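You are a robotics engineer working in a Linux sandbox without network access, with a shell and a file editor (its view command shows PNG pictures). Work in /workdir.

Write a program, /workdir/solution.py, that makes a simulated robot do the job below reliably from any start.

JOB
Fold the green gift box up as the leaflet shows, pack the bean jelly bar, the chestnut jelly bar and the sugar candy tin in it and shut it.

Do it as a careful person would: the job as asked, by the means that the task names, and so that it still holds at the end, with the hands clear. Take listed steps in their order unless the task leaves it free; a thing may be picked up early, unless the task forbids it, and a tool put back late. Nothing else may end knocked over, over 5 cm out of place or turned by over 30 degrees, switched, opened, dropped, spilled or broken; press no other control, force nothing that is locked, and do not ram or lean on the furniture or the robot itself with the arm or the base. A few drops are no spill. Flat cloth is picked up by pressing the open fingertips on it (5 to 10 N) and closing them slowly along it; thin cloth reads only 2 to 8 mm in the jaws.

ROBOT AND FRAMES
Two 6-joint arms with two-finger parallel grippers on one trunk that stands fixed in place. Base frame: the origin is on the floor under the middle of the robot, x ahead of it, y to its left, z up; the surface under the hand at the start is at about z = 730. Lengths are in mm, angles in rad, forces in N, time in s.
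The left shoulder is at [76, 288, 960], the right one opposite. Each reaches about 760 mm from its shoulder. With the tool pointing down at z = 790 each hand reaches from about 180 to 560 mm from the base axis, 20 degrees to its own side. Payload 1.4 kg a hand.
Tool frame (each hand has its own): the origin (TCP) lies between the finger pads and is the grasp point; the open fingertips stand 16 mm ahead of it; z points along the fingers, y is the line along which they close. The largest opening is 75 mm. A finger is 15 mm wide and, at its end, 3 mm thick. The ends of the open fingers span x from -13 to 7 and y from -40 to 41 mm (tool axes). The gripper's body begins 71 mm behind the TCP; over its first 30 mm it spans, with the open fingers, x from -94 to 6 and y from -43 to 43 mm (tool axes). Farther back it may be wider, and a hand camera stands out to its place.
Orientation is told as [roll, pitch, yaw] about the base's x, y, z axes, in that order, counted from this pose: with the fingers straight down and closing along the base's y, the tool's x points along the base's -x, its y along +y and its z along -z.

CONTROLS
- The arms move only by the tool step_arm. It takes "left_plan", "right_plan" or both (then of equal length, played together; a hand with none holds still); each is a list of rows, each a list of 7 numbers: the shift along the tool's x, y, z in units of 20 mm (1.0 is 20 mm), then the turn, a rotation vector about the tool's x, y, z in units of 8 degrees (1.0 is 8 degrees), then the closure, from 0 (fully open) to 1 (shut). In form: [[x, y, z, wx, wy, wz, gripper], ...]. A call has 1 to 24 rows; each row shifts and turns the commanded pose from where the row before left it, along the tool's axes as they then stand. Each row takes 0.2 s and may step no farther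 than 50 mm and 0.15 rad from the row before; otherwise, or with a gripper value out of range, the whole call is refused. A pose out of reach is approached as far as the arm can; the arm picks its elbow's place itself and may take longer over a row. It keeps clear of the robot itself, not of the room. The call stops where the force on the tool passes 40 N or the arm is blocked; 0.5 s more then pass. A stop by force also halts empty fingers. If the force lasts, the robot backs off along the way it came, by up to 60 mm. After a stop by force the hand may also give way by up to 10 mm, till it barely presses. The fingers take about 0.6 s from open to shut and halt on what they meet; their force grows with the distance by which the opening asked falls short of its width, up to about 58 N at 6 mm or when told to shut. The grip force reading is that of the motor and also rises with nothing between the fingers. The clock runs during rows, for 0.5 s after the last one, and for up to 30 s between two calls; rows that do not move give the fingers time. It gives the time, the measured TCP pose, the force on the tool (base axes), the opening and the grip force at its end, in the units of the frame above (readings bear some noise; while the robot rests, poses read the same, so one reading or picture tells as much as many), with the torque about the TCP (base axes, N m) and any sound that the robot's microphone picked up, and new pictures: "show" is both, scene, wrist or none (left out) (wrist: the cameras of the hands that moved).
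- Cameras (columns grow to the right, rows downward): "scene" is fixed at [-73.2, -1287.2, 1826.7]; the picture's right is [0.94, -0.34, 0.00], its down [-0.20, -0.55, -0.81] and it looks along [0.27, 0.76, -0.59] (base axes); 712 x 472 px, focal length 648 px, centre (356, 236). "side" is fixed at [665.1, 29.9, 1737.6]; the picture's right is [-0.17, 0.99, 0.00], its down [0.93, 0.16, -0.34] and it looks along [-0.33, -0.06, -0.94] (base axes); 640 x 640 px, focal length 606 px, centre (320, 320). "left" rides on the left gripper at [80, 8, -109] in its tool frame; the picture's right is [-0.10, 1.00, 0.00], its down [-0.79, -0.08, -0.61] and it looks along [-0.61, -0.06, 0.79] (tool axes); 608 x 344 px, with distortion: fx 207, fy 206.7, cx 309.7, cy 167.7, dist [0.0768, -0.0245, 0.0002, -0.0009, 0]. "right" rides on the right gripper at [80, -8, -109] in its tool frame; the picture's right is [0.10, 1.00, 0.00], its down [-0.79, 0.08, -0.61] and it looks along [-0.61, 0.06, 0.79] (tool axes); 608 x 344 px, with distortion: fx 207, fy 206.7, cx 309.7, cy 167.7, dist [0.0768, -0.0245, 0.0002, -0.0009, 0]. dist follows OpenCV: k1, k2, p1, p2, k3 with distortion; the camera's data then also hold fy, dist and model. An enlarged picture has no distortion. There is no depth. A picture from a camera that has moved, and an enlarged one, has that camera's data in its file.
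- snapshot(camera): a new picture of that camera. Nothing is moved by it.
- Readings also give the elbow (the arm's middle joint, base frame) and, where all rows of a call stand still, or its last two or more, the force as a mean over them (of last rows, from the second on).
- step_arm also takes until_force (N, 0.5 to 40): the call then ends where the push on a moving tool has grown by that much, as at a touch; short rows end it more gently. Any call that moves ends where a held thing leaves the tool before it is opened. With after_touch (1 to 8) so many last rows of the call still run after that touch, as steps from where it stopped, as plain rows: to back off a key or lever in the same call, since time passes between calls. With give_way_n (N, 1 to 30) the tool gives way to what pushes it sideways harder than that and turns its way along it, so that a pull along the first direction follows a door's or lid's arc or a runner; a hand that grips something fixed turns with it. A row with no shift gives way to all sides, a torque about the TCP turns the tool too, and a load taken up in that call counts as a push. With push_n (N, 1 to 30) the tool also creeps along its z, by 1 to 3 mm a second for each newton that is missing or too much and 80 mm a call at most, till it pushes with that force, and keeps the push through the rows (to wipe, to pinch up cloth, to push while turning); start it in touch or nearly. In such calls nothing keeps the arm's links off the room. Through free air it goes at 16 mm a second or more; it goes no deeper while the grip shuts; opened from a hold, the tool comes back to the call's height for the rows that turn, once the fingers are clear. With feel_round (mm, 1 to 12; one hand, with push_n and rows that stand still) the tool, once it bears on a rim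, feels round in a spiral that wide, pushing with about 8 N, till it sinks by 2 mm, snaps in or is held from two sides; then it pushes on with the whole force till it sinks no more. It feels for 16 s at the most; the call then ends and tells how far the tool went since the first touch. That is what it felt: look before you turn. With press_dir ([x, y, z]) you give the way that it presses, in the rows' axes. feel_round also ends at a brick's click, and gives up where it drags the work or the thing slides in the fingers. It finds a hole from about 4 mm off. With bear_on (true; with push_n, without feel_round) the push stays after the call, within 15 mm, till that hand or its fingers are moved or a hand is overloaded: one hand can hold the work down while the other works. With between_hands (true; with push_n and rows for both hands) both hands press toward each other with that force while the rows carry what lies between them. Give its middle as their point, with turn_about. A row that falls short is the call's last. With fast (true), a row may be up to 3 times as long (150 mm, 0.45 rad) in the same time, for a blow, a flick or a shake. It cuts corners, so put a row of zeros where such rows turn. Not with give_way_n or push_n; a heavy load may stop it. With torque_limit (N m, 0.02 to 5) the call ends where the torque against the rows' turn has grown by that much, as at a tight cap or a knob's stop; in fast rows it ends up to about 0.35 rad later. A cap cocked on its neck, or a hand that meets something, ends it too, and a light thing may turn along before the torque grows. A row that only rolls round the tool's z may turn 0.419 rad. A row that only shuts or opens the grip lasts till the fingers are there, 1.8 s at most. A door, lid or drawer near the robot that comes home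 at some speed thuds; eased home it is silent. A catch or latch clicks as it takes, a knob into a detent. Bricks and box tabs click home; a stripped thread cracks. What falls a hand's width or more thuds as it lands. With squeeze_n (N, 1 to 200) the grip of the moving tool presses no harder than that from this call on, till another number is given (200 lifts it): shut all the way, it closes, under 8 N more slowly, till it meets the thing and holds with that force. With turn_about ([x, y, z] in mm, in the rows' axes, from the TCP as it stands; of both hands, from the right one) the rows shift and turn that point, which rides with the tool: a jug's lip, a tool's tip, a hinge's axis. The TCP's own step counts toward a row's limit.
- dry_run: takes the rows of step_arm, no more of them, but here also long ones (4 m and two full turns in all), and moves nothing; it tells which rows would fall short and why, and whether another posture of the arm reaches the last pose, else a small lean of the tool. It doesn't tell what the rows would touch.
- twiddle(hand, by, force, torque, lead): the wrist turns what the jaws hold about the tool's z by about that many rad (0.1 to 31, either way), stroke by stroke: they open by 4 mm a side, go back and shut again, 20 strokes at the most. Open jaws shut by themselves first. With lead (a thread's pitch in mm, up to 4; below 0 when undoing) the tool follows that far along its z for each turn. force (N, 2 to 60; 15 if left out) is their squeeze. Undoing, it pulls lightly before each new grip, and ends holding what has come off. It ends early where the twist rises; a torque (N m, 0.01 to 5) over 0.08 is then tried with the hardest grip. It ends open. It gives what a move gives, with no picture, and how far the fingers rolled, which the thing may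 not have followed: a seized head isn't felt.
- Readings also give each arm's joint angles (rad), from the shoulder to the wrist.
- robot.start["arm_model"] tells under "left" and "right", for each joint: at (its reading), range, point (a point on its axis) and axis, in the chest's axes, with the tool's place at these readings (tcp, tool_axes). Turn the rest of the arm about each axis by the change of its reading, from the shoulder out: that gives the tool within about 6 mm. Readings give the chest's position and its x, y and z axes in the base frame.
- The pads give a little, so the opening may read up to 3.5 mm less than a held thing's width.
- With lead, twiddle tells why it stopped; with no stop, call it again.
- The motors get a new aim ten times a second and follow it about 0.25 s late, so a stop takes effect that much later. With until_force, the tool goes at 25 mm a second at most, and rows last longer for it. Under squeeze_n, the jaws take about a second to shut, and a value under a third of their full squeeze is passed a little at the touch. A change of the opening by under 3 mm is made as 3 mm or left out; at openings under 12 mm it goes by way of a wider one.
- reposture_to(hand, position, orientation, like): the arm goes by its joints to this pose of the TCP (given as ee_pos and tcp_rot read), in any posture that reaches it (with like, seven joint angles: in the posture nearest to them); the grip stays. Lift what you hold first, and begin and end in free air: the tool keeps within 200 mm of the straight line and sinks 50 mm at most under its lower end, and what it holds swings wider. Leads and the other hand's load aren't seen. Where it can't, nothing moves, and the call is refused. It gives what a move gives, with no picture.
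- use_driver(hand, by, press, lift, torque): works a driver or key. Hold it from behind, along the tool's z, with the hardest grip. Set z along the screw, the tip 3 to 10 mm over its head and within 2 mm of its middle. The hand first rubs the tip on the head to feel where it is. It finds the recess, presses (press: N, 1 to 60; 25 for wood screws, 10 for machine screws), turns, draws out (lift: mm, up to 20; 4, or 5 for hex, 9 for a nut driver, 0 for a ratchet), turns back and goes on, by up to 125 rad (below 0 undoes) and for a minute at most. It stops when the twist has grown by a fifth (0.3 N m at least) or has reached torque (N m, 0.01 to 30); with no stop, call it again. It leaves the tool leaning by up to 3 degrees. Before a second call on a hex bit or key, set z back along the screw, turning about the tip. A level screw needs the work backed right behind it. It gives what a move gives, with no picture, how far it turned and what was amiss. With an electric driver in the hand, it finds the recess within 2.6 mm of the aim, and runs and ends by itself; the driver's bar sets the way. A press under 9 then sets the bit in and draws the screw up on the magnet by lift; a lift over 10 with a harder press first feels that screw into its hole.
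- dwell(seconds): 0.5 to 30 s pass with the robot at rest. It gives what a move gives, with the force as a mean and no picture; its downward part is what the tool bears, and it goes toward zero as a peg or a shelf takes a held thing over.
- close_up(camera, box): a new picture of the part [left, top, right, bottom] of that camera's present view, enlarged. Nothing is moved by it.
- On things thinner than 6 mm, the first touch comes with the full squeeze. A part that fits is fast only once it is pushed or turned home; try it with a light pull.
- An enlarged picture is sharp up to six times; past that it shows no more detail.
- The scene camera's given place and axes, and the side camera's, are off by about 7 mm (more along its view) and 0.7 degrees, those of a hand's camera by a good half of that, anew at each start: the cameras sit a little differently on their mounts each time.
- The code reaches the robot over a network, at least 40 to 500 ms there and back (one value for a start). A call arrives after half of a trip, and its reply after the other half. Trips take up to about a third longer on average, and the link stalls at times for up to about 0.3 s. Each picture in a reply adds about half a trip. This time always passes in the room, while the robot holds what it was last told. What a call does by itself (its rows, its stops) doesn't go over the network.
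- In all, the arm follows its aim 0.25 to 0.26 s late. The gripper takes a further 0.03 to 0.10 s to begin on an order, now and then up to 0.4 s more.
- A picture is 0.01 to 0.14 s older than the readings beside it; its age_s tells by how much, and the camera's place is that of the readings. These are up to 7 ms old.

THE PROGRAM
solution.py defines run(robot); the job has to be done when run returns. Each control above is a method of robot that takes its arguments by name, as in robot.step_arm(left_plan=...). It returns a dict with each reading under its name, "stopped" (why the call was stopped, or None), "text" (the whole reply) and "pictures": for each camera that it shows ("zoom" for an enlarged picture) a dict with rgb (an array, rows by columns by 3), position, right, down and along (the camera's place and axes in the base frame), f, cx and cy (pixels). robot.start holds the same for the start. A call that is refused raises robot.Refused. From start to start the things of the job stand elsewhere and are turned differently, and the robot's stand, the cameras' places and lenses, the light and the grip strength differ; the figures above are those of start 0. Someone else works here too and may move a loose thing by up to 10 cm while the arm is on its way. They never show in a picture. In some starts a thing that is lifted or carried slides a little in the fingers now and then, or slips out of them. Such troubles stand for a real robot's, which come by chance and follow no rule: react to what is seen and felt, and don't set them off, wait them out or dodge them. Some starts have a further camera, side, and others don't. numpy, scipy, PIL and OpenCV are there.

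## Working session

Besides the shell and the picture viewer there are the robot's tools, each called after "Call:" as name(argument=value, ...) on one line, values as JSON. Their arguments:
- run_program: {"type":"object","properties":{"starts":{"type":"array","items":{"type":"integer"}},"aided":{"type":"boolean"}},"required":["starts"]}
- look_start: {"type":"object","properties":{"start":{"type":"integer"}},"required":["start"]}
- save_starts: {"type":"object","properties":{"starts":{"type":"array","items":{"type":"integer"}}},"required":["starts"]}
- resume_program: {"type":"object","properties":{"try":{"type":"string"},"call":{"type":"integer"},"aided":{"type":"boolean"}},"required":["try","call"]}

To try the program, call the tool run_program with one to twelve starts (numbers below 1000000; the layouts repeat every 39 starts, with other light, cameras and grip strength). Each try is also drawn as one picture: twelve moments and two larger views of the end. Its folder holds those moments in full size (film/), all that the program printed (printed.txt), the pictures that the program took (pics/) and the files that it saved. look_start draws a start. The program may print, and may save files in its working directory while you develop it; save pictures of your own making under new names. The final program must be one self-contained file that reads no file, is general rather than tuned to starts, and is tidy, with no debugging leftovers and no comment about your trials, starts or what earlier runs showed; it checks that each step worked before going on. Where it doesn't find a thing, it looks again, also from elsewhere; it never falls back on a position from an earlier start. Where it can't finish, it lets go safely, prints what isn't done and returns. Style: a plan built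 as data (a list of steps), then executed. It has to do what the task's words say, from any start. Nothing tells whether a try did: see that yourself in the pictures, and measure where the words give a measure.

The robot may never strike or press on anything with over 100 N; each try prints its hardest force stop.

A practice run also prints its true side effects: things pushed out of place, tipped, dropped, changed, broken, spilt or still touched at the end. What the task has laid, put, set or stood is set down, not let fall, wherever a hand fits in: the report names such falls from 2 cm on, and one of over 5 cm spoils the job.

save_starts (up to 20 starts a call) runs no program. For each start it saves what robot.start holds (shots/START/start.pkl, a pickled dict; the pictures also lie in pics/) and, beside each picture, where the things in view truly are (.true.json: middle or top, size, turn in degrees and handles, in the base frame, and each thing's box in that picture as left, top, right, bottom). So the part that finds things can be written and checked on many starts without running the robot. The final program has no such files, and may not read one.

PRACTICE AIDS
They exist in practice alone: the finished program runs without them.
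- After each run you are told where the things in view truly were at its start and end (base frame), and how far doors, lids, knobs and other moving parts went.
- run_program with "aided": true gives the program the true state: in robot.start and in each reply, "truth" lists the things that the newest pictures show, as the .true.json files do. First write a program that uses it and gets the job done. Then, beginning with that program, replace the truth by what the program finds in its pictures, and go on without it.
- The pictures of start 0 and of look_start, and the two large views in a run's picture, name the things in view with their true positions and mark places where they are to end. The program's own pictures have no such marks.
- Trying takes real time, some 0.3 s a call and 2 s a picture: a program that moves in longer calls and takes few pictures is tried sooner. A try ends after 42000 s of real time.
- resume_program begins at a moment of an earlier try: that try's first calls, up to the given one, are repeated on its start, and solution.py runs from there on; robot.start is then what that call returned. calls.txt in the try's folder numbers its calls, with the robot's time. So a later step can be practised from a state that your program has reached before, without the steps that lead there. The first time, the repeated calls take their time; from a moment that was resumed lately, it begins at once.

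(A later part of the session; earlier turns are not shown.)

```bash
cd /workdir; cat src/f_rig.py; cat src/b_arm.py
```

```text
# ---------------------------------------------------------------- moving and looking

class Halted(Exception):
    """A move was cut short."""


# A place for a point of the tool, with the tool's axes, the jaws' gap and the force to push with.
Aim = namedtuple("Aim", "place axes gap force point")


def aim(base, place, yaw=0.0, lean=(0, 0), gap=0.0, force=(0, 0, 0), finger=0):
    """An aim given in the frame base; lean tips the wrist toward its x and y, finger picks a pad by its side."""
    axes = turn(np.radians([-lean[1], lean[0], 0])) @ rz(yaw) @ DOWN
    return Aim(carry(base, place), base[:3, :3] @ axes, gap, base[:3, :3] @ vec(*force), TIP + (0, finger * gap / 2, 0))


def tool_frame(target):
    return frame(target.place - target.axes @ target.point, target.axes)


def blend(a, b, t):
    mixed = Aim(*(x + (y - x) * t for x, y in zip(a, b)))
    angles = [Rotation.from_matrix(target.axes @ DOWN).as_euler("XYZ") for target in (a, b)]
    return mixed._replace(axes=Rotation.from_euler("XYZ", angles[0] + (angles[1] - angles[0]) * t).as_matrix() @ DOWN)


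def raised(target, height):
    """The same aim without its push, at least that high over the table."""
    return target._replace(place=vec(*target.place[:2], max(target.place[2], TABLE + height)), force=np.zeros(3))


def lifted(target, height):
    return target._replace(place=target.place + height * UP)


def moved(motion, target):
    return target._replace(place=carry(motion, target.place), axes=motion[:3, :3] @ target.axes)


def through(target, place):
    """The same pose, with its force acting through another place."""
    return target._replace(place=place, point=target.point + (place - target.place) @ target.axes)


def row(step, gap):
    return np.r_[step[:3, 3] / 20, np.degrees(rotvec(step[:3, :3])) / 8, np.clip(1 - gap / JAWS, 0, 1)].tolist()


WORLD = frame((0, 0, TABLE))


class Rig:
    """The robot, moved by where its hands truly are."""

    def __init__(self, robot):
        self.robot, self.reply = robot, robot.start
        self.arms = {hand: Arm(hand, robot.start) for hand in HANDS}
        self.aims = {hand: self.reached(hand) for hand in HANDS}
        self.clicks = 0

    def joints(self, hand):
        return backward(hand, read_frame(self.reply, hand))

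    def tool(self, hand):
        return self.arms[hand].tool(self.joints(hand))

    def gap(self, hand):
        return float(np.clip(self.reply[hand + "_grip_width"], 0, JAWS))

    def reached(self, hand):
        T = self.tool(hand)
        return Aim(carry(T, TIP), T[:3, :3], self.gap(hand), np.zeros(3), TIP)

    def eased(self, hand, target):
        """The target, leaned as little as it takes to bring it within the arm's reach."""
        leans = [(0, 0)] + [(size * x, size * y) for size in range(5, 41, 5) for x, y in ((-1, 0), (0, 1), (0, -1), (1, 0))]
        options = (target._replace(axes=turn(np.radians([-y, x, 0])) @ target.axes) for x, y in leans)
        return next((option for option in options if self.room(hand, option) > 1), target)

    def room(self, hand, target):
        return self.arms[hand].room(tool_frame(target), target.force, target.point)

    def motors(self, hand, target):
        return self.arms[hand].motors(tool_frame(target), target.force, target.point)

    def bulk(self, hand, target):
        """The room that an arm takes up at that aim, but for the fingertips."""
        T, points = tool_frame(target), hand_cloud(round(target.gap))
        return np.vstack([carry(T, points[points[:, 2] < -10]), arm_cloud(hand, T)])

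    def clearance(self, paths):
        """How near the arms come to each other between the first and the last but one of these aims; less if the robot would halt."""
        tracks = {hand: [blend(a, b, t) for a, b in zip(path, path[1:-1]) for t in np.linspace(0.15, 0.85, 6)] for hand, path in paths.items()}
        nearest = 30
        for targets in zip(*tracks.values()):
            aims = {**self.aims, **dict(zip(tracks, targets))}
            left, right = (self.bulk(hand, aims[hand]) for hand in HANDS)
            nearest = min(nearest, cKDTree(left).query(right, distance_upper_bound=30)[0].min())
        return round(nearest) - 20 * self.collides(tracks)

    def postures(self, hand, place, force, obstacles):
        """The easy ways for the shut fingers to press on a place while the hand keeps clear of the obstacles, easiest first."""
        tree = cKDTree(obstacles)

        def merit(yaw, lean):
            target = aim(frame(), place, yaw, lean, 0, force)
            target = target._replace(point=TIP - (6, 2, 0) * np.tanh(8 * target.axes[2]))  # the tips' lowest corner
            points = self.bulk(hand, target)
            clear = min(tree.query(points, distance_upper_bound=25)[0].min(), points[:, 2].min() - TABLE, 25)
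            return min(clear - 10, 3 * self.room(hand, target)) + clear / 5 - np.hypot(*lean) / 8 - abs(yaw) / 40, target

        s = HANDS[hand]
        choices = product(s * np.arange(-90, 61, 30), product((-20, -10, 0, 10), s * np.arange(0, 41, 10)))
        options = sorted((merit(*choice) for choice in choices), key=lambda option: -option[0])
        return [target for score, target in options if score > options[0][0] - 18]

    def collides(self, paths):
        """Whether the robot would halt short of these aims to keep clear of itself."""
        plans = {}
        for hand, path in paths.items():
            poses = [self.arms[hand].command] + [forward(hand, self.motors(hand, target)) for target in path]
            plans[hand + "_plan"] = [row(inverse(a) @ b, JAWS) for a, b in zip(poses, poses[1:])]
        try:
            return "would meet" in self.robot.dry_run(**plans)["text"]
        except self.robot.Refused:
            return False

    def row_count(self, hand, a, b, speed):
        swing = np.abs(backward(hand, tool_frame(b)) - backward(hand, tool_frame(a)))
        seconds = max(np.linalg.norm(b.place - a.place) / speed,
                      np.linalg.norm(rotvec(a.axes.T @ b.axes)) / 0.6, swing[5] / 0.6, swing[:3].max() / 0.7,
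                      np.linalg.norm(b.force - a.force) / 15, abs(b.gap - a.gap) / (2 * speed))
        return max(1, int(np.ceil(seconds / 0.2)))

    def rows(self, hand, targets):
        """A row for each target, and the command that holds after each."""
        arm, rows, before = self.arms[hand], [], self.motors(hand, self.aims[hand])
        commands = [arm.command]
        for target in targets:
            q = self.motors(hand, target)
            arm.heading = np.clip(arm.heading + (q - before) / FRICTION, -1, 1)
            step = inverse(commands[-1]) @ forward(hand, q + FRICTION * arm.heading)
            step = frame(capped(step[:3, 3], 49), turn(capped(rotvec(step[:3, :3]), 0.148)))
            rows.append(row(step, target.gap))
            commands.append(commands[-1] @ step)
            before = q
        return rows, commands[1:]

    def move(self, paths, speed=120.0, carrying=False, **options):
        """Take each hand through its aims, together; card that slides out of the jaws, one jolt or a near miss don't end the move."""
        tracks = {hand: [] for hand in paths}
        for stage in zip(*paths.values()):
            starts = [tracks[hand][-1] if tracks[hand] else self.aims[hand] for hand in paths]
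            count = max(self.row_count(*leg, speed) for leg in zip(paths, starts, stage))
            for hand, a, b in zip(paths, starts, stage):
                tracks[hand] += [blend(a, b, (k + 1) / count) for k in range(count)]
        length, done, trouble = len(next(iter(tracks.values()))), 0, 0
        while done < length:
            count = int(np.ceil((length - done) / np.ceil((length - done) / 21)))
            passed, stop, shortfall = self.play({hand: track[done:done + count] for hand, track in tracks.items()}, options)
            trouble += shortfall / 5 + (0 if not stop else 1 if "held thing" in stop else 3 if "passed its limit" in stop else 9)
            if trouble > 5 or stop and carrying:
                raise Halted(stop or "a pose was out of reach")
            done += min(passed, count - bool(stop))

    def play(self, tracks, options):
        """Send one call's worth of aims; returns how many were passed, why the call stopped and by how much it fell short."""
        targets, plans, commands = {}, {}, {}
        for hand, track in tracks.items():
            targets[hand] = aims = [blend(self.aims[hand], track[0], 0.35)] + track
            aims[-1:] = [blend(aims[-2], aims[-1], t) for t in (0.6, 0.9, 1)]
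            plans[hand + "_plan"], commands[hand] = self.rows(hand, aims)
        try:
            self.reply = self.robot.step_arm(**plans, **options)
        except self.robot.Refused as refusal:
            self.reply = {**self.reply, "text": "", "stopped": str(refusal)}
        text, stop = self.reply["text"], self.reply["stopped"]
        self.clicks += "click" in text
        shortfall = sum(float(mm) + 100 * float(rad) for mm, rad in re.findall(r"short by ([\d.]+) mm and ([\d.]+) rad", text))
        last = min(map(int, re.findall(r"(?:stopped in|the arm can:) row (\d+)", text) + [len(aims)])) - 1
        for hand in tracks:
            self.aims[hand] = targets[hand][last]
            self.arms[hand].command = read_frame(self.reply, hand) if stop else commands[hand][last]
            self.arms[hand].adrift |= bool(stop or shortfall)
        return last if stop else max(last, 1), stop, shortfall

    def anchor(self, hand):
        """In free air, make the robot's own command equal to the one that is kept here."""
        arm = self.arms[hand]
        if arm.adrift:
            angles = Rotation.from_matrix(arm.command[:3, :3] @ DOWN).as_euler("xyz")
            try:
                self.reply = self.robot.reposture_to(hand=hand, position=arm.command[:3, 3].tolist(),
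                                                     orientation=angles.tolist(), like=self.reply[hand + "_joint angles"])
                arm.adrift = False
            except self.robot.Refused:
                pass

    def wait(self, seconds):
        self.reply = self.robot.dwell(seconds=seconds)
        self.clicks += "click" in self.reply["text"]

    def view(self, hand, margin=3):
        """A picture from that hand's camera, with the hands masked."""
        arm = self.arms[hand]
        view = View(self.robot.snapshot(camera=hand)["pictures"][hand])
        view.hand, view.joints = hand, backward(hand, view.camera @ inverse(arm.read_mount))
        view.camera = arm.tool(view.joints) @ arm.mount()
        for other in HANDS:
            own = other == hand
            pieces = hand_pieces(self.gap(other)) + ([] if own else [corners((-20, 100), (-22, 22), (-150, -95))])
            for piece in pieces:
                view.hide(carry(arm.tool(view.joints) if own else self.tool(other), piece), margin if own else 2 * margin)
        if self.aims[hand].force.any():
            view.doubt = 3 * view.doubt
        return view


# ---------------------------------------------------------------- the arms

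UPPER_ARM, FOREARM, WRIST, BEND = 264.0, 252.24, 74.0, np.radians(13.76)
TOOL = vec(44, 0, 166.3)
JOINT_LOW = np.radians([-140, -86, 25, -84, -84, -114])
JOINT_HIGH = np.radians([140, 116, 170, 84, 84, 114])
CHEST_FRONT, CHEST_BOTTOM = 185.0, 810.0
SHOULDERS = {hand: vec(80, 290 * s) for hand, s in HANDS.items()}
SHOULDER_TORQUE = 6200.0  # N mm; with more, the shoulder lags so far that the arm counts as blocked
STIFFNESS = vec(80, 80, 80, 10, 10, 10) * 1000.0


def arm_chain(hand, q):
    """The tool's frame, and a point on each joint's axis with that axis."""
    heading = turn([0, 0, q[0]])
    pitch = q[1] + q[2] + q[3]
    along = lambda angle: heading @ vec(np.sin(angle), 0, np.cos(angle))
    foot = vec(60, 300 * HANDS[hand], 960)
    shoulder = foot + 20 * heading[:, 0]
    elbow = shoulder + UPPER_ARM * along(q[1])
    cuff = elbow + FOREARM * along(q[1] + q[2] - BEND)
    wrist = cuff + WRIST * along(pitch)
    R4 = heading @ turn([0, pitch - np.pi, 0])
    R5 = R4 @ turn([q[4], 0, 0])
    R = R5 @ turn([0, 0, q[5]]) @ DOWN
    points = np.array([foot, shoulder, elbow, cuff, wrist, wrist])
    axes = np.array([heading[:, 2], heading[:, 1], heading[:, 1], heading[:, 1], R4[:, 0], R5[:, 2]])
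    return frame(wrist + R @ TOOL, R), points, axes


def forward(hand, q):
    return arm_chain(hand, q)[0]


def backward(hand, T):
    w = carry(T, -TOOL) - vec(60, 300 * HANDS[hand], 960)
    heading = np.arctan2(w[1], w[0])
    pitch, q4, q5 = Rotation.from_matrix(turn([0, 0, -heading]) @ T[:3, :3] @ DOWN).as_euler("YXZ")
    pitch += np.pi
    r, z = np.hypot(w[0], w[1]) - 20 - WRIST * np.sin(pitch), w[2] - WRIST * np.cos(pitch)
    elbow = np.arccos(np.clip((r * r + z * z - UPPER_ARM ** 2 - FOREARM ** 2) / (2 * UPPER_ARM * FOREARM), -1, 1))
    shoulder = np.arctan2(r, z) - np.arctan2(FOREARM * np.sin(elbow), UPPER_ARM + FOREARM * np.cos(elbow))
    return vec(heading, shoulder, elbow + BEND, pitch - shoulder - elbow - BEND, q4, q5)


SAG = np.radians([0, 0.07, 0.04, 0.35, 0.4, 0])
PLAY = np.radians([0, 0, 0, 0.09, 0.06, 0])
FRICTION = np.radians([0.1, 0.27, 0.22, 0.09, 0.14, 0.15])
TIP = vec(1, 0, 16)
JAWS = 75.0


def droop(hand, q):
    """How far the links hang beyond their motors under their own weight."""
    T, points, axes = arm_chain(hand, q)
    centres = np.vstack([(points[1:4] + points[2:5]) / 2, carry(T, [(-44, 0, -150), (-40, 0, -90)])])
    levers = centres[:, None] - points
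    torques = (axes[:, 1] * levers[..., 0] - axes[:, 0] * levers[..., 1]) * np.tri(5, 6, 1)
    torque = vec(1.2, 0.9, 0.45, 0.35, 0.6) @ torques * 0.00981
    return SAG * (torque - vec(0, 8.5, 4.2, 0, 0, 0)) + PLAY * np.tanh(torque / 0.05)


def read_frame(reply, hand):
    return frame(reply[hand + "_ee_pos"], Rotation.from_euler("xyz", reply[hand + "_tcp_rot"]).as_matrix() @ DOWN)


def camera_frame(picture):
    axes = np.array([picture["right"], picture["down"], picture["along"]]).T
    return frame(picture["position"], Rotation.from_matrix(axes).as_matrix())


def corners(xs, ys, zs):
    return np.array([(x, y, z) for x in xs for y in ys for z in zs], float)


HAND_RIM = np.vstack([corners((-94, 7), (-44, 44), (-101, -62)), corners((-75, -13), (-31, 31), (-200, -140)),
                      corners((95,), (-20, 20), (-135, -95))])


def hand_pieces(gap):
    """The gripper as convex pieces, in tool axes."""
    sections = [((-5, 7), 3, 17), ((-24, 7), 8, -11), ((-60, 7), 26, -52), ((-90, 7), 29, -74)]
    pieces = [corners((-94, 7), (-44, 44), (-101, -62)), corners((-75, -13), (-31, 31), (-200, -101))]
    for s in (-1, 1):
        rings = [corners(xs, (s * gap / 2, s * (gap / 2 + thick)), [z]) for xs, thick, z in sections]
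        pieces += [np.vstack(pair) for pair in zip(rings, rings[1:])]
    return pieces


CAMERA_PIECES = [corners((68, 95), (-20, 20), (-128, -98)), corners((-20, 70), (-8, 8), (-150, -125))]


@lru_cache(maxsize=None)
def hand_cloud(gap):
    """Points all through the gripper and its camera, in tool axes."""
    t = np.linspace(0, 1, 7)[:, None, None, None]
    points = np.vstack([(p[:, None] * t + p * (1 - t)).reshape(-1, 3) for p in hand_pieces(gap) + CAMERA_PIECES])
    return points[np.unique(np.round(points / 7), axis=0, return_index=True)[1]]


BALL = unit(np.array([point for point in product(range(-2, 3), repeat=3) if 2 in np.abs(point)]))


def arm_cloud(hand, T):
    """Points over the links and the wrist's motors when the tool is at T."""
    _, (_, shoulder, elbow, cuff, wrist, _), axes = arm_chain(hand, backward(hand, T))
    balls = [(centre, 50) for end in (shoulder, cuff) for centre in np.linspace(elbow, end, 9)] + [(elbow, 62)]
    balls += [(centre, 36) for centre in np.linspace(wrist, wrist + 68 * axes[4], 3)]
    return np.vstack([centre + radius * BALL for centre, radius in balls])


class Arm:
    """One arm, with the errors that lie between its readings and the truth."""

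    def __init__(self, hand, reply):
        self.hand = hand
        self.errors = np.zeros(15)  # joint offsets, shift of the foot, shift and turn of the camera
        self.command = read_frame(reply, hand)
        self.read_mount = inverse(self.command) @ camera_frame(reply["pictures"][hand])
        self.heading = np.zeros(6)
        self.adrift = True

    def tool(self, q, errors=None):
        e = self.errors if errors is None else errors
        return frame(e[6:9]) @ forward(self.hand, q + e[:6] + droop(self.hand, q))

    def mount(self, errors=None):
        e = self.errors if errors is None else errors
        return self.read_mount @ frame(e[9:12], turn(e[12:15]))

    def motors(self, T, force=np.zeros(3), point=TIP):
        """The motor angles that bring the tool to T and make it push with that force at that point."""
        q = backward(self.hand, frame(-self.errors[6:9]) @ T)
        reached, points, axes = arm_chain(self.hand, q)
        torque = np.cross(axes, carry(reached, point) - points) @ force
        q = q - self.errors[:6]
        return q - droop(self.hand, q) + torque * (1 / STIFFNESS + SAG / 1000)

    def room(self, T, force=np.zeros(3), point=TIP):
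        """How many degrees the joints are from their limits at T, or how many mm the hand is from the chest."""
        q = np.array([self.motors(T), self.motors(T, force, point)])
        rim = np.vstack([carry(forward(self.hand, angles), HAND_RIM) for angles in q])
        chest = np.maximum(rim[:, 0] - CHEST_FRONT, CHEST_BOTTOM - rim[:, 2])
        return min(np.degrees(np.minimum(q - JOINT_LOW, JOINT_HIGH - q)).min(), chest.min())
```

View /workdir/runs/088_start41/film.png

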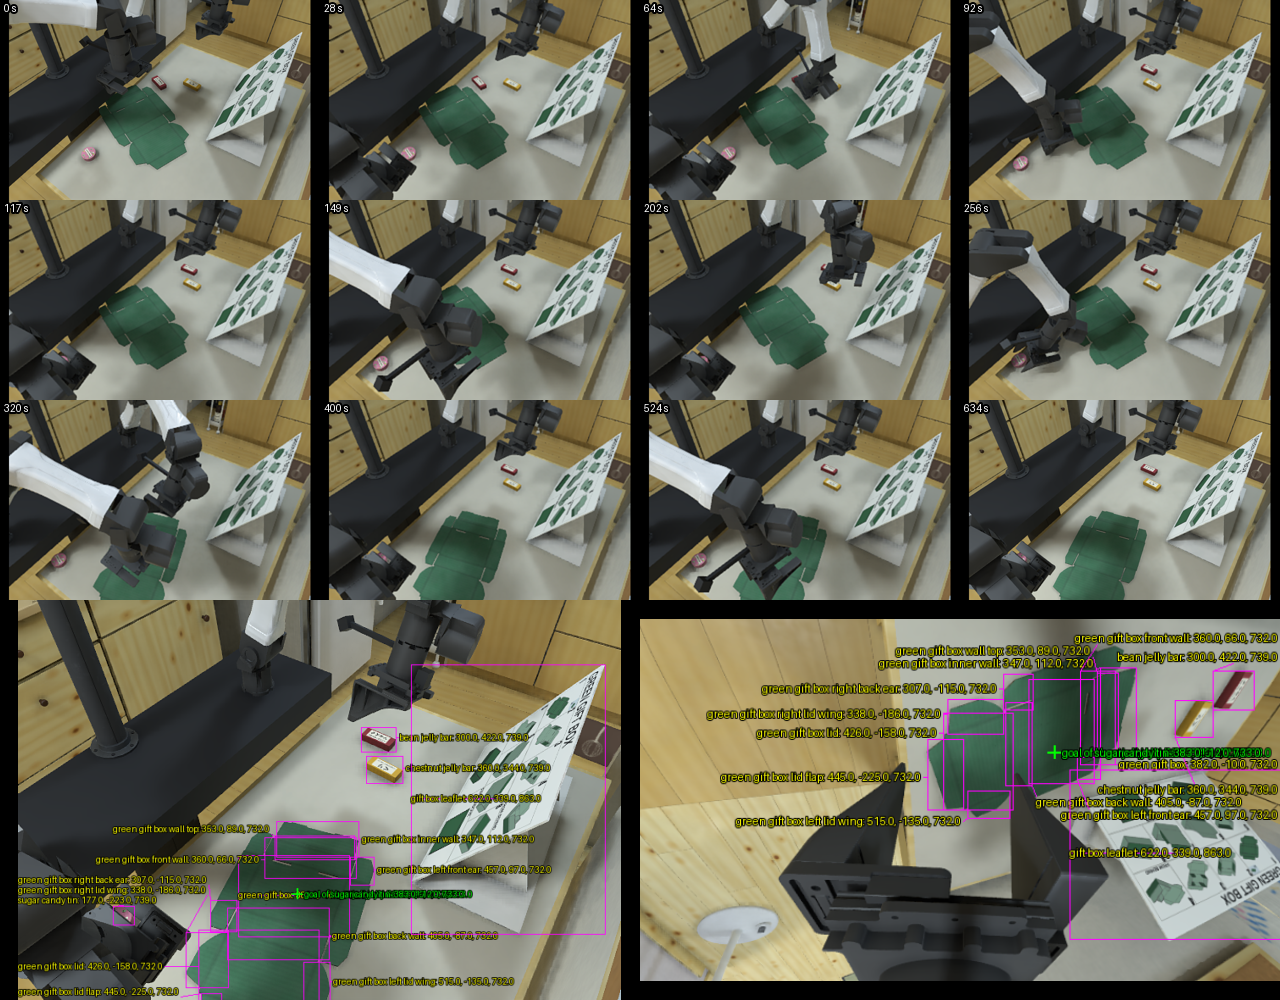

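```bash
cd /workdir; cat mk.sh rs.sh dev/e1.py dev/e7.py; cat dev/harness.py; cat src/a_geom.py | head -60
```

```text
#!/bin/bash
# mk.sh dev/xN.py [ck.pkl]
{ cat src/[a-y]_*.py dev/harness.py; python3 - "$2" <<'PY'
import sys,base64,zlib,pickle
f=sys.argv[1]
print('CK=',repr(base64.b64encode(zlib.compress(open(f,'rb').read())) if f else None))
if f: print('resume at',f.split('/')[1],pickle.load(open(f,'rb'))[0],file=sys.stderr)
PY
cat $1; } > solution.py; python3 -m py_compile solution.py
#!/bin/bash
# rs.sh DIR N [dev file]: build a resume at checkpoint N and print the call number to give
./mk.sh ${3:-dev/e1.py} runs/$1/ck_$(printf %03d $2).pkl 2>/dev/null
awk -v n=$2 '$4!="dry_run"{k++} k==n{print "resume call",$1,$4; exit}' runs/$1/calls.txt
ZOOMS=('shut','press')
def run(robot):
    job=begin(robot);stages(job)
    job.rig.wait(20);zoom(job)
ZOOMS=('fold the left lid',)
def run(robot):
    job=begin(robot);rig=job.rig;rig.wait(0.5)
    for h,a in rig.arms.items(): a.command=read_frame(rig.reply,h);a.adrift=True;rig.anchor(h)
    rig.aims={h:rig.reached(h) for h in HANDS}
    job.watch(-90,anywhere('left lid wing',0,116))
    stages(job,6)


# ---- dev harness
import os, pickle, base64, time, traceback
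np.set_printoptions(precision=1,suppress=True,linewidth=200)
_log=open('log.txt','w')
def log(*a): print(*a,file=_log,flush=True)
SHORT={'left side':'LS','right side':'RS','left front ear':'LFE','right front ear':'RFE','left back ear':'LBE','right back ear':'RBE','front wall':'FW','wall top':'WT','inner wall':'IW','back wall':'BW','lid':'LID','lid flap':'FLAP','left lid wing':'LW','right lid wing':'RW'}
STD=('hardest','t:','stops so far','left_','right_','left joints','right joints','chest','truth','picture','Picture')
ZOOM=False;JOB=None;ZOOMS=()
class Spy:
    n=0;truth={};fresh={}
    def __init__(s,r): s._r=r;s.start=r.start;s.Refused=r.Refused
    def __getattr__(s,k):
        def f(**kw):
            try: r=getattr(s._r,k)(**kw)
            except s.Refused as e: log('   !! refused',k,str(e)[:200]);raise
            if k!='dry_run': Spy.n+=1
            if k=='dry_run':
                if 'would meet' in r['text']: log('   dry',re.findall(r'short: row ([\d, ]+)',r['text']))
            elif k not in('snapshot','close_up'):
                for l in r['text'].split('\n'):
                    if not l.startswith(STD): log('   !!',Spy.n,l[:200])
            for t in r.get('truth') or []: Spy.truth[t['name']]=t;Spy.fresh[t['name']]=Spy.n
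            return r
        return f
def show(views,fit):
    ims=[]
    fr=panel_frames(fit.box,fit.folds)
    for v,c in zip(views,fit.cameras):
        im=cv2.resize(np.clip(v.rgb*1.25,0,255).astype(np.uint8),None,fx=2,fy=2,interpolation=cv2.INTER_CUBIC);e=match_edges(v,c,fr,3)
        for q,o in zip(v.project(e.point),e.found&(abs(e.offset)<1.2)): cv2.circle(im,tuple(np.round(q*2+.5).astype(int)),1,(255,255,0) if o else (255,0,0),-1)
        cv2.putText(im,str(Spy.n),(210,30),0,1,(255,0,255),2);ims.append(im[:560,200:1016])
    cv2.imwrite(f'look_{Spy.n:03d}.jpg',np.hstack(ims)[...,::-1])
    tr=lambda n:Spy.truth['green gift box '+n]['now'] if Spy.fresh.get('green gift box '+n,-9)>=Spy.n-len(views) else None
    b=Spy.truth.get('green gift box')
    log(f'  look {Spy.n} {fit.hits.sum()}/{fit.misses.sum()}',fit.box[:2,3].round(),round(yaw_of(fit.box)),b and f"d{(fit.box[:2,3]-b['centre'][:2]).round()}{wrap(yaw_of(fit.box)-b['yaw']-90):.0f} t{b['tilt']}",' '.join(f"{SHORT[n]}{a:.0f}"+(f"({tr(n):.0f})" if tr(n) is not None and abs(tr(n)-a)>2.5 else '') for n,a in fit.folds.items() if abs(a)>2.5 or abs(tr(n) or 0)>2.5))
def pack_views(views): return [{**v.__dict__,'rgb':np.clip(v.rgb+.5,0,255).astype(np.uint8),'excess':0,'green':0,'tints':0,'clear':v.clear>.99} for v in views]
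_track=track_blank
def track_blank(views,box,folds,guesses,firm):
    fit=_track(views,box,folds,guesses,firm);show(views,fit)
    import gzip;pickle.dump((box,pack_views(views),{n:t for n,t in Spy.truth.items()},folds,guesses),gzip.open(f'v_{Spy.n:03d}.pkl','wb',1))
    return fit
def where(job,h):
    r=job.rig;a=r.aims[h];I=inverse(job.box)
    return f"{h[0]} at {carry(I,carry(r.tool(h),a.point)).round()} aim {carry(I,a.place).round()} f{(I[:3,:3]@a.force).round()} F{(I[:3,:3]@r.reply[h+'_contact_force']).round()} g{r.gap(h):.0f}"
_move=Workplace.move
def move(self,speed,options=None,**paths):
    _move(self,speed,options,**paths)
    if speed<160:
        log('      .',Spy.n,' | '.join(where(self,h) for h in paths))
        if ZOOM: zoom(self)
Workplace.move=move
_notice=Workplace.notice
def notice(self,views,nearby=None):
    old=dict(self.sweets);_notice(self,views,nearby)
    if len(views)==1 and not os.path.exists(f'look_{Spy.n:03d}.jpg'): cv2.imwrite(f'look_{Spy.n:03d}.jpg',np.clip(views[0].rgb[...,::-1],0,255).astype(np.uint8))
    for name,p in self.sweets.items():
        t=Spy.truth.get(name)
        if p is not old.get(name): log('  sweet',Spy.n,name[:5],p[:2,3].round(),round(yaw_of(p)),'bench',carry(inverse(self.bench),p[:3,3])[:2].round(),t and ((p[:2,3]-t['centre'][:2]).round(),round(wrap(yaw_of(p)-t['yaw'],180)),t['tilt'],t['centre'][2]))
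        elif name==nearby: log('  sweet',Spy.n,name[:5],'UNSEEN')
Workplace.notice=notice
_init=Halted.__init__
def _halt(s,*a): _init(s,*a);log('   HALT',Spy.n,*a)
Halted.__init__=_halt
_take=take
def take(job,step):
    global ZOOM
    log(f"> {step.title} @{Spy.n} t{job.rig.reply['t']:.0f}");ck(job);ZOOM=step.title.startswith(ZOOMS)
    _take(job,step)
    if step.title=='find the box' and job.box is not None:
        log('  table',job.front,job.right,'leaflet',job.leaflet is not None and (job.leaflet[:2,3],round(yaw_of(job.leaflet))),'box',job.box[:2,3].round(),round(yaw_of(job.box)),'stations',[p[:2,3] for p in job.stations],[p[:2,3].round() for p in job.sweets.values()])
def ck(job):
    rig=dict(job.rig.__dict__)
    rig['arms']={h:dict(a.__dict__) for h,a in rig['arms'].items()};rig['aims']={h:tuple(a) for h,a in rig['aims'].items()};rig['reply']={k:v for k,v in rig['reply'].items() if k not in('pictures','truth')};rig.pop('robot')
    pickle.dump((Spy.n,rig,{k:v for k,v in job.__dict__.items() if k!='rig'}),open(f'ck_{Spy.n:03d}.pkl','wb'))
def begin(robot):
    if not CK: job=Job(Spy(robot));job.stage=0;return job
    import zlib
    Spy.n,rig,d=pickle.loads(zlib.decompress(base64.b64decode(CK)))
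    sp=Spy(robot);sp.start=dict(rig['reply'],pictures={h:dict(position=[0,0,0],right=[1,0,0],down=[0,1,0],along=[0,0,1]) for h in HANDS})
    job=Job(sp);job.__dict__.update(d)
    for h,a in rig.pop('arms').items(): job.rig.arms[h].__dict__.update(a)
    rig['aims']={h:Aim(*a) for h,a in rig['aims'].items()};job.rig.__dict__.update(rig)
    if type(robot).__name__=='Mock': robot.attach(job)
    return job
def stages(job,last=99):
    try:
        for job.stage in range(job.stage,min(last+1,len(PLAN))):
            f=complete(job,PLAN[job.stage])
            if f: log('FAILED',f.title);print('FAILED',f.title);break
    except Exception: log(traceback.format_exc());print('CRASH')
    ck(job);log(f"END @{Spy.n} t{job.rig.reply['t']:.0f}")
    if job.box is not None: zoom(job)
_cams={}
def zoom(job,cam="scene",at=(0,0,30),half=220):
    if cam not in _cams: _cams[cam]=View(job.rig.robot.snapshot(camera=cam)['pictures'][cam])
    v=_cams[cam];P=carry(job.box,at);uv=v.pixels(P);k=half*v.focal[0]/carry(inverse(v.camera),P)[2];H,W=v.clear.shape
    r=job.rig.robot.close_up(camera=cam,box=[int(max(0,uv[0]-k)),int(max(0,uv[1]-k*.7)),int(min(W,uv[0]+k)),int(min(H,uv[1]+k*.7))])
    im=r['pictures']['zoom']['rgb'][...,::-1].copy();cv2.putText(im,str(Spy.n),(10,30),0,1,(255,0,255),2);cv2.imwrite(f'look_{Spy.n:03d}.jpg',im)
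    b=Spy.truth.get('green gift box')
    log('  zoom',Spy.n,b and (b['centre'],b['yaw']+90,b['tilt']),' '.join(f"{SHORT[n[15:]]}{t['now']:.0f}" for n,t in Spy.truth.items() if abs(t.get('now',0))>1.5 and Spy.fresh[n]==Spy.n))
ang=lambda n:Spy.truth['green gift box '+n]['now']
"""Fold the green gift box as its leaflet shows, pack the three sweets in it and shut it.

The hand cameras first use the flat blank as a target to learn where the hands truly are. A hinged model of the
blank is then fitted to the pictures after each step of PLAN, and a step that did not take is made again.
"""
import re
from collections import Counter, namedtuple
from functools import cached_property, lru_cache
from itertools import product
from operator import methodcaller as call

import cv2
import numpy as np
from scipy.ndimage import maximum_filter1d
from scipy.optimize import least_squares
from scipy.spatial import cKDTree
from scipy.spatial.transform import Rotation

# ---------------------------------------------------------------- geometry

TABLE = 730.0
HANDS = {"left": 1, "right": -1}
DOWN = np.diag([-1.0, 1.0, -1.0])
UP = np.array([0.0, 0.0, 1.0])


def vec(*values):
    return np.array(values, float)


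def unit(v):
    return v / np.linalg.norm(v, axis=-1, keepdims=True)


def capped(v, limit):
    return v * limit / max(limit, np.linalg.norm(v))


def dot(a, b):
    return (a * b).sum(-1)


def best(options):
    """Of tuples that begin with a merit, the one with the highest."""
    return max(options, key=lambda option: option[0])


def cis(deg):
    return np.exp(1j * np.radians(deg))


def turn(rotation):
    return cv2.Rodrigues(np.array(rotation, float))[0]


def rotvec(matrix):
    return cv2.Rodrigues(np.ascontiguousarray(matrix))[0].ravel()


def rz(deg):
```

```bash
cd /workdir; cat src/i_fold.py
```

```text
# ---------------------------------------------------------------- folding

# A line on the table in the bench frame, with the hand that works across it and how that hand is turned.
Line = namedtuple("Line", "hand point outward yaw tilt")
# A hand's path; steer, if given, yields it piece by piece, according to where the hand has got to.
Stroke = namedtuple("Stroke", "path speed hold steer", defaults=[0, None])


def underside(radius, fold):
    """A point under a flap that is folded so far, as out from its crease + up * 1j."""
    return (radius - 0.5j * CARD) * cis(fold) + 0.5j * CARD


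def braced(pin, path):
    """The aims with which a pinning finger leans against the other hand's pushes."""
    return [pin._replace(force=pin.force - 0.55 * target.force * (1, 1, 0)) for target in path]


class Job(Packer):
    levelled = False

    def bent(self, name, least):
        return self.folds[name] >= least

    def stationed(self, index, tolerance):
        """Whether the box lies at that station, to within so many mm and half as many degrees."""
        offset = inverse(self.stations[index]) @ self.box
        return np.hypot(offset[0, 3] / 2, offset[1, 3]) < tolerance and abs(yaw_of(offset)) < tolerance / 2

    def overhangs(self, line, length):
        """Whether an edge so far out from the line juts out over the table's."""
        return carry(self.bench, vec(*line.point, 0) + length * vec(*line.outward, 0))[0] < self.front

    def liftable(self, line, name, length):
        """Whether a finger can get under that flap."""
        return self.bent(name, 6) or self.overhangs(line, length)

    def lid_lifted(self):
        """Whether a finger can get under the lid's flap."""
        return carry(panel_frames(frame(), self.folds)["lid flap"], (241, 0, 0))[2] > 8

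    def place(self, index, wall):
        """Bring the box nearer to that station: by the wall if it stands, else by its face."""
        poses = between(level(self.box), self.stations[index])
        if self.bent("right side", 70):
            self.alone(wall.hand, self.handling(wall, [[pose @ inverse(poses[0]) for pose in poses]]))
        else:
            poses = poses[:len(poses) // 2 + 1] if len(poses) > 9 else poses
            self.slide(poses)
        self.note_box(poses[-1])

    def slide(self, poses):
        """With a fingertip of each hand on the flat blank, slide and turn it through these poses."""
        paths = {}
        for hand, spot in zip(HANDS, slide_spots(poses, self.front)):
            places = np.array([carry(pose, spot) for pose in poses]) - (0, 0, TABLE)
            drags = 2.2 * unit(np.gradient(places, axis=0) + 1e-6)
            paths[hand] = [self.rig.eased(hand, aim(WORLD, place, 0, (-5, 18 * HANDS[hand]), 0, drag + (0, 0, -5)))
                           for place, drag in zip(places, drags)]
        self.travel(**{hand: raised(path[0], 12) for hand, path in paths.items()})
        self.move(40, **{hand: [path[0]._replace(force=-5 * UP)] for hand, path in paths.items()})
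        goals = {hand: self.rig.reached(hand).place + path[-1].place - path[0].place for hand, path in paths.items()}
        self.move(60, **paths)
        lags = {hand: np.clip(goal - self.rig.reached(hand).place, -15, 15) * (1, 1, 0) for hand, goal in goals.items()}
        self.move(30, **{hand: [path[-1]._replace(place=path[-1].place + lags[hand])] for hand, path in paths.items()})
        self.move(40, **{hand: [path[-1]._replace(force=-5 * UP), raised(path[-1], 12)] for hand, path in paths.items()})

    def work(self, hand, strokes, spot, shapes=(), press=18, before=0):
        """Pin the card at spot with the other hand while this one makes its strokes, so many of them before the pin is set."""
        rig, holder = self.rig, OTHER[hand]
        strokes = [stroke._replace(path=[rig.eased(hand, target) for target in stroke.path]) for stroke in strokes]
        keys = [target for stroke in strokes for target in stroke.path[::2] + stroke.path[-1:]][:24]
        arm = [rig.bulk(hand, target) for target in keys]
        card = [blank_cloud(*shape) for shape in [(self.box, self.folds), *shapes][before:]]
        card += [] if self.leaflet is None else [carry(self.leaflet, LEAFLET)]
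        place = carry(self.bench, (*spot, CARD)[:3])
        press = min(press, SHOULDER_TORQUE / np.linalg.norm(place[:2] - SHOULDERS[holder]))
        lift = 35 if before else 14
        pins = rig.postures(holder, place, -press * UP, np.vstack(arm + [points - lift * UP for points in (arm[0], arm[-1])] + card))
        pin = next((pin for pin in pins if not rig.collides({hand: keys, holder: [lifted(raised(pin, 0), lift)] + braced(pin, keys[1:])})), pins[0])
        touch, above = raised(pin, 0), lifted(raised(pin, 0), lift)
        self.travel(**{hand: strokes[0].path[0], holder: above})
        for k, (path, speed, hold, steer) in enumerate(strokes):
            if k == before:
                self.move(50, **{holder: [touch, pin]})
            for piece in steer() if steer else [path]:
                counter = braced(pin, piece) if k >= before else [above] * len(piece)
                self.move(speed, **{hand: [rig.eased(hand, target) for target in piece], holder: counter})
            if hold:
                rig.wait(hold)
        self.move(50, **{holder: [touch, above]})

    def pad(self, line, place, lean, gap, force=0j, finger=1):
        """An aim for the outer (1) or inner (-1) finger pad; place and force are given as out from the line + up * 1j."""
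        outward = vec(*line.outward, 0)
        side = finger * np.sign(rz(line.yaw)[:, 1] @ outward)
        return self.at(vec(*line.point, place.imag) + place.real * outward, line.yaw,
                       (lean * outward - line.tilt * rz(line.yaw)[:, 0])[:2], gap, force.real * outward + force.imag * UP, side)

    def heave(self, line, length, spot, angle, bite):
        """Pin a lying flap and lift the far edge of the blank by friction, so that the flap's crease takes a set."""
        jutting = self.overhangs(line, length)

        def pose(fold, inward, onward, clear=0.0):
            lean = 8 - 0.6 * fold
            force = complex(-inward, max(onward, 0) if jutting else onward) * cis(fold)
            return self.pad(line, underside(length + clear, fold) - 7 * jutting * cis(90 - lean), lean, 64, force)

        load = 0.2 + 200 / length
        hinge = about(carry(self.bench, (*line.point, 0)), turn(self.bench[:3, :3] @ np.cross((*line.outward, 0), UP) * np.radians(angle)))
        self.work(line.hand, [
            Stroke([raised(pose(0, 0, 0, 6), 12), pose(0, 0, -3, 4), pose(0, bite + 1, -4), pose(0, bite, -3)], 40),
            Stroke([pose(fold, bite, load * min(1, fold / 13)) for fold in (0.3, 1, 3, *np.linspace(8, angle, 6))], 45),
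            Stroke([pose(2 * angle / 3, bite, load), pose(angle / 3, bite, 0), pose(angle / 3, 0, 0), pose(angle / 3, 0, 0, 20)], 80),
        ], spot, [(hinge @ self.box, self.folds)])

    def alone(self, hand, strokes):
        """Make strokes with one hand while the other stays out of the way."""
        self.park(OTHER[hand])
        self.travel(**{hand: self.rig.eased(hand, strokes[0].path[0])})
        for path, speed, hold, _ in strokes:
            self.move(speed, **{hand: [self.rig.eased(hand, target) for target in path]})
            if hold:
                self.rig.wait(hold)

    def handling(self, wall, legs, follow=1.0):
        """Strokes that pinch a standing wall, take it through each leg's motions and let go."""
        def pose(motion, gap, height=20):
            target = self.pad(wall, height * 1j, 0, gap, finger=0)
            return target._replace(place=carry(motion, target.place), axes=turn(follow * rotvec(motion[:3, :3])) @ target.axes)

        still, shut, last = frame(), CARD - 2.2, legs[-1][-1]
        return ([Stroke([pose(still, 44, 55), pose(still, 44), pose(still, shut)], 50, 0.5)]
                + [Stroke([pose(motion, shut) for motion in leg], 60, 0.5) for leg in legs]
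                + [Stroke([pose(last, 30), pose(last, 30, 60)], 70)])

    def rock(self, wall, name, spot, angle, follow=0.7):
        """Tip the box by a standing wall over the crease of a flap that stays down, so that the crease takes a set."""
        pivot, axis = carry(self.box, PANELS[name][1]), -self.box[:3, :3] @ np.radians(PANELS[name][2])
        legs = [[about(pivot, turn(tip * axis)) for tip in tips] for tips in (np.linspace(0, angle, 6), np.linspace(angle, 5, 4))]
        self.work(wall.hand, self.handling(wall, legs, follow), spot, [(legs[0][-1] @ self.box, self.folds)], 14)

    def sweep(self, line, name, length, torque, spot, end, hold=0, scoop=15, gap=64):
        """Put a finger, leaning by scoop, under a flap that stands off the table and fold the flap to end."""
        aloft = name == "lid flap" and self.folds[name] < 15
        start, overlap, floor = 18 if aloft else self.folds[name], max(13, length / 8), 3.5
        if self.overhangs(line, length):
            scoop, floor = 25, -12
        elif start < 11 and length < 50:
            end, hold = 52, 0  # with so little hold on the flap, it is only loosened further

        def pose(fold, clear=0.0, load=1.0, ground=floor, climb=0.0):
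            """The edge clings to the pad till the flap is steep; only then can the finger slide down on it."""
            lean = np.interp(fold, (20, 75), (scoop, 15))
            lever = np.interp(fold, (75 - lean, 90 - lean), (length, length - overlap))
            slant = cis(max(fold, 90 - lean))
            first, most = (min((underside(length, part).imag - ground) / slant.imag, overlap) for part in (start, fold))
            depth = min(most, np.interp(fold + scoop, (65, 90), (max(first, length / 8), overlap)))
            rise = min(80 - fold, lean + 5) if fold < 90 - lean else 90 - fold + climb
            force = load * torque / (lever * cis(fold + rise).imag)
            return self.pad(line, underside(length, fold) - depth * slant + clear, lean, gap, -force * cis(-rise))

        def miss(target):
            offset = self.bench[:3, :3].T @ (carry(self.rig.tool(line.hand), target.point) - target.place)
            return complex(offset[:2] @ line.outward, offset[2])

        def steer():
            ground = floor + 0.5 + (np.clip(miss(entry).imag, -3, 4) if grounded else 0)
            fold, load, climb, folds = start, 0.9, 0.0, np.arange(start, 181, 2)
            for _ in range(16):
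                goal = min(end, fold + 20)
                yield [pose(part, 0, load, ground, climb) for part in (fold + 3, (fold + goal) / 2, goal)]
                fold = min(folds, key=lambda part: abs(miss(pose(part, 0, 0, ground))))
                load = np.clip(load + (goal - fold) * min(length, 60) ** 2 / (1500 * torque), 0.2, 1.8)
                radius = abs(miss(self.pad(line, 0.5j * CARD, 0, gap)))
                climb = np.interp(radius, (17, 21.5), (30, 0))  # a finger that slides to the crease is turned back toward the edge
                if fold > end - 4:
                    break

        back, away, entry = min(end, 100), scoop * 2 / 3, pose(start, 0 if aloft else 6, 0)
        grounded = floor > 0 and entry.place[2] < TABLE + 4
        self.work(line.hand, [
            Stroke([raised(pose(start, away + 2, 0), 14), raised(pose(start, away, 0), floor + 5), raised(entry, floor + 5),
                    raised(entry, floor + 4), entry._replace(force=-2 * grounded * UP)], 40),
            Stroke([pose(fold) for fold in np.linspace(start, end, 20)], max(30, length / 3), hold, steer),
            Stroke([pose(fold, 0, load) for fold, load in zip(np.linspace(end, back, 4), (0.5, 0.4, 0.3, 0.2))]
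                   + [pose(back - 25, 8, 0), raised(pose(back - 25, 12, 0), length + 15)], 60),
        ], spot, [(self.box, {**self.folds, "back wall": 0, name: fold}) for fold in (min(end, 90), end)], before=int(aloft))

    def tuck(self, hand, name, spot, end, hold=0):
        """Swing a standing ear inward, pushing low on it with the flat or the back of the shut fingers."""
        u, v = np.sign(PANELS[name][1][:2])
        upright = {**self.folds, PANELS[name][0]: 86}

        def pose(most, fold, clear=0.0, force=1.1):
            T = inverse(self.bench) @ panel_frames(self.box, {**upright, name: fold})[name]
            outward = unit(vec(*-T[:2, 2], 0))
            yaw = -u * np.clip(v * (fold - 90), 0, most)
            back, flat = rz(yaw).T[:2]
            place = carry(T, (u * 94, v * 94, 0)) + outward * (7 * abs(outward @ back) + 3.5 * abs(outward @ flat) + clear)
            return self.at(place, yaw, (3 * outward + 12 * (outward @ flat) * flat)[:2], 0, -force * outward)

        start = self.folds[name]
        most = max((65, 55, 45, 35), key=lambda most: min(1.5, *(self.rig.room(hand, pose(most, fold)) for fold in (start, end))))
        self.work(hand, [
            Stroke([pose(most, start - 15, 12, 0)] + [pose(most, fold) for fold in np.linspace(start, end, 17)], 40, hold),
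            Stroke([pose(most, end - 20, 0, 0.7), pose(most, 100, 0, 0), pose(most, 80, 4, 0), raised(pose(most, 80, 6, 0), 60)], 60),
        ], spot, [(self.box, {**self.folds, name: end})], 14)

    def roll(self, line, spot):
        """Raise the front wall, bend the inner wall over it with one finger and pinch it home against the other."""
        wall, bend = self.folds["front wall"], self.folds["wall top"] + self.folds["inner wall"]

        def pose(wall, bend, push, clear=0.0):
            way, top = wall + bend, underside(40.9, wall)
            lean = np.interp(way, (60, 130, 180, 210), (35, 20, 18, 0))
            edge = 40.9 * cis(wall) + 6.9 * cis(wall + min(0.8 * bend, 90)) + underside(39.4, way)
            tip = edge - min(13, edge.imag - 3) * cis(max(way, 101 - lean)) + np.interp(way, (120, 180), (3, 0)) + clear
            gap = np.interp(bend, (0, 30, 80, 120), (-6, 10, 6, 0)) + (top - tip).real / cis(lean).real
            force = push * cis(90 + max(way, 90))
            return self.pad(line, tip, lean, max(gap, 0), complex(min(force.real, 0), force.imag), -1)

        def astride(gap, outer=CARD / 2, force=0j):
            return self.pad(line, outer - gap + 9j, 0, gap, force, -1)

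        over = [(90, 12, 2.5), (90, 26, 4.5), (90, 45, 5.2), (90, 60, 5.6), (90, 75, 6), (90, 90, 7)]
        down = [(86, 75, 3.5), (88, 90, 6), (88, 100, 7), (89, 115, 7.5), (90, 130, 8.5)]
        if bend < 45:
            passes = [[(fold, bend, 1) for fold in np.linspace(wall + 12, 90, 8)] + [stage for stage in over if stage[1] > bend],
                      [(86, 70, 2), (80, 50, 0)]]
        else:
            down = [stage for stage in down if stage[1] >= min(bend + 15, 130)]
            passes = [np.linspace((wall, bend, 0.5), (down[0][0], down[0][1] - 10, 4), 6)]
        paths = [[pose(*stage) for stage in stages] for stages in (*passes, down)]
        paths[0][:0] = pose(wall, bend, 0, 12), pose(wall, bend, 0)
        paths[-1] += astride(28, force=-8j), astride(24, force=-2j)
        self.rig.clicks = 0
        self.work(line.hand, list(map(Stroke, paths, (40, 30, 25))), spot,
                  [(self.box, {**self.folds, "front wall": 90, "wall top": top, "inner wall": 0}) for top in (45, 90)])
        self.park(OTHER[line.hand])
        self.move(20, **{line.hand: [astride(6, -0.5)] * 8 + [astride(26, 6.5)]})
        self.seat(line, False)

    def seat(self, line, afresh=True):
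        """Pinch the rolled wall while the other hand presses on its crown, then open the pinch: the tabs click home."""
        rig, hand, presser = self.rig, line.hand, OTHER[line.hand]
        pinch, wide = (self.pad(line._replace(point=(45, line.point[1])), outer - gap + 14j, 0, gap, 0j, -1)
                       for gap, outer in ((6, -0.5), (26, 6.5)))
        place = carry(self.bench, (np.clip(self.front + 24 - self.bench[0, 3], -62, -25), 56, 46))
        force = min(20, SHOULDER_TORQUE / np.linalg.norm(place[:2] - SHOULDERS[presser]))
        presses = rig.postures(presser, place, -force * UP, np.vstack([rig.bulk(hand, target) for target in (pinch, raised(wide, 56))]))
        press = next((press for press in presses if not rig.collides({hand: [pinch] * 2, presser: [raised(press, 58), press]})), presses[0])
        if afresh:
            self.park(presser)
            self.travel(**{hand: raised(wide, 56)})
        self.move(40, **{hand: [wide, pinch, pinch]})
        if rig.gap(hand) < 7:
            raise Halted("the rolled wall is not in the jaws")
        self.travel(**{presser: raised(press, 58)})
        for _ in range(4):
            self.move(40, {"squeeze_n": 6}, **{hand: [pinch] * 3})
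            self.move(40, **{presser: [raised(press, 0), press, press]})
            self.move(40, **{hand: [pinch._replace(force=-10 * UP)] * 4})
            self.move(40, {"squeeze_n": 200}, **{hand: [pinch, wide]})
            if rig.clicks:
                break
            self.move(40, **{presser: [raised(press, 52)]})
        if rig.clicks:
            homes = {hand: rig.eased(hand, self.at((45, 52, 45), 0, (0, 0), 0, -22 * UP)), presser: press._replace(place=place - 2 * self.bench[:3, 1])}
            self.move(60, **{hand: [raised(wide, 55), raised(homes[hand], 55)], presser: [raised(press, 52), raised(homes[presser], 52)]})
            self.move(40, **{hand: [raised(home, 0), home] for hand, home in homes.items()})
            rig.wait(6)
        self.move(60, **{hand: [raised(target, 0), raised(target, 60)] for hand, target in rig.aims.items()})

    def rolled(self):
        return self.folds["front wall"] > 70 and self.folds["wall top"] + self.folds["inner wall"] > 135

    def shut(self, line):
        """Lower the lid with one finger while the next backs the box; the other hand pins the box, then tucks the flap in."""
        rig, hand, helper = self.rig, line.hand, OTHER[line.hand]
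        wall, lid, flap = (self.folds[name] for name in ("back wall", "lid", "lid flap"))

        def on_lid(wall, lid, push, clear=0.0):
            way = wall + lid
            overlap, slant = np.interp(way, (50, 80, 135), (16, 20, 48.7)), cis(max(way, 68))
            tip = 40.8 * cis(wall) + underside(108.7, way) - overlap * slant + np.interp(way, (120, 155), (3, 0))
            return self.pad(line, tip + clear, 37, 68, push * slant * cis(108), -1)

        def astride(lid, push, backing=0.0):
            target = self.pad(line, 2.3 + 30j, 34 - 0.9 * (lid - 66), 68, complex(-backing, -push))
            return through(target, self.pad(line, -57 + 30j, 0, 0).place)

        def on_flap(lid, fold, push, clear=0.0):
            way = 90 + lid + fold
            tip = 40.8j + 108.7 * cis(90 + lid) + underside(24.5, way) - (clear + 1.5) * cis(way + 90)
            return self.pad(line, tip, -52, 0, push * cis(way + 95), 0)

        def pin(push=0.0):
            return self.pad(line, -114.5 + 45j, -42, 0, push + 0.7 - 15j, 0)

        def lid_height():
            return carry(rig.tool(hand), swing[0].point)[2] - TABLE

        swing = ([on_lid(wall, lid, 0, 20)] + [on_lid(fold, lid + 5, 1.3) for fold in np.linspace(wall, 90, 7)]
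                 + [on_lid(90, fold, 3.2) for fold in np.linspace(lid + 12, 63, 9)])
        self.travel(**{hand: swing[0], helper: raised(pin(), 58)})
        self.folds.update({"back wall": 50, "lid": 45})  # as the lid will stand if it springs back
        self.move(30, **{helper: [raised(pin(), 0), pin()]})
        self.move(55, **{hand: swing, helper: [pin(np.linalg.norm(target.force[:2])) for target in swing]})
        aside = [raised(pin(), 47), self.pad(line, -144 + 52j, -52, 0, 0j, 0), self.pad(line, -142 + 90j, -52, 0, 0j, 0), on_flap(62, flap, 0, 6)]
        self.move(40, **{hand: [astride(62, 1.6)] * 4, helper: aside})
        firm = np.interp(flap, (52, 75), (5, 3.9))
        for part in ([(62, flap, 0.6), (62, flap + 8, 1.5), (62, 80, 0.6 * firm), (62, 92, 0.85 * firm)],
                     [(62, 102, 0.95 * firm)], [(63, 110, firm)], [(69, 108, 0.95 * firm), (76, 104, 0.9 * firm)]):
            trim = np.clip((rig.aims[helper].place - rig.reached(helper).place)[2], -9, 5)
            targets = [lifted(on_flap(*stage), trim) for stage in part]
            self.move(15, **{helper: targets, hand: [astride(stage[0], np.interp(stage[0], (62, 69), (0.8, 3.5)), 0.85 * np.linalg.norm(target.force[:2]))
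                                                     for stage, target in zip(part, targets)]})
        self.move(20, **{helper: [on_flap(76, 95, 0), on_flap(74, 80, 0, 25)], hand: [astride(79, 4)] * 2})
        for push in (4.5, 5, 6, 7):
            if not 48.5 < lid_height() < 58:
                break
            self.move(20, **{hand: [astride(79, push)]})
        if lid_height() < 52:
            rig.wait(10)
        self.move(20, **{hand: [astride(79, 2), astride(79, 0), astride(70, 0)]})
        self.move(40, **{hand: [self.pad(line, 8 + 75j, 20, 68), self.pad(line, 130 + 110j, 20, 68)]})

    def level_lid(self, hand):
        """Press the lid down with one finger till the other rests on the front wall."""
        press = self.at((0, 48.5, 45), 0, (0, 0), 11, -7 * UP)
        self.alone(hand, [Stroke([raised(press, 90), raised(press, 0), press], 30, 20), Stroke([raised(press, 0), raised(press, 70)], 20)])
        self.levelled = True

    def lowered(self, least):
        return self.folds["back wall"] + self.folds["lid"] > least

    def is_shut(self):
        return self.levelled and self.lowered(174)
```

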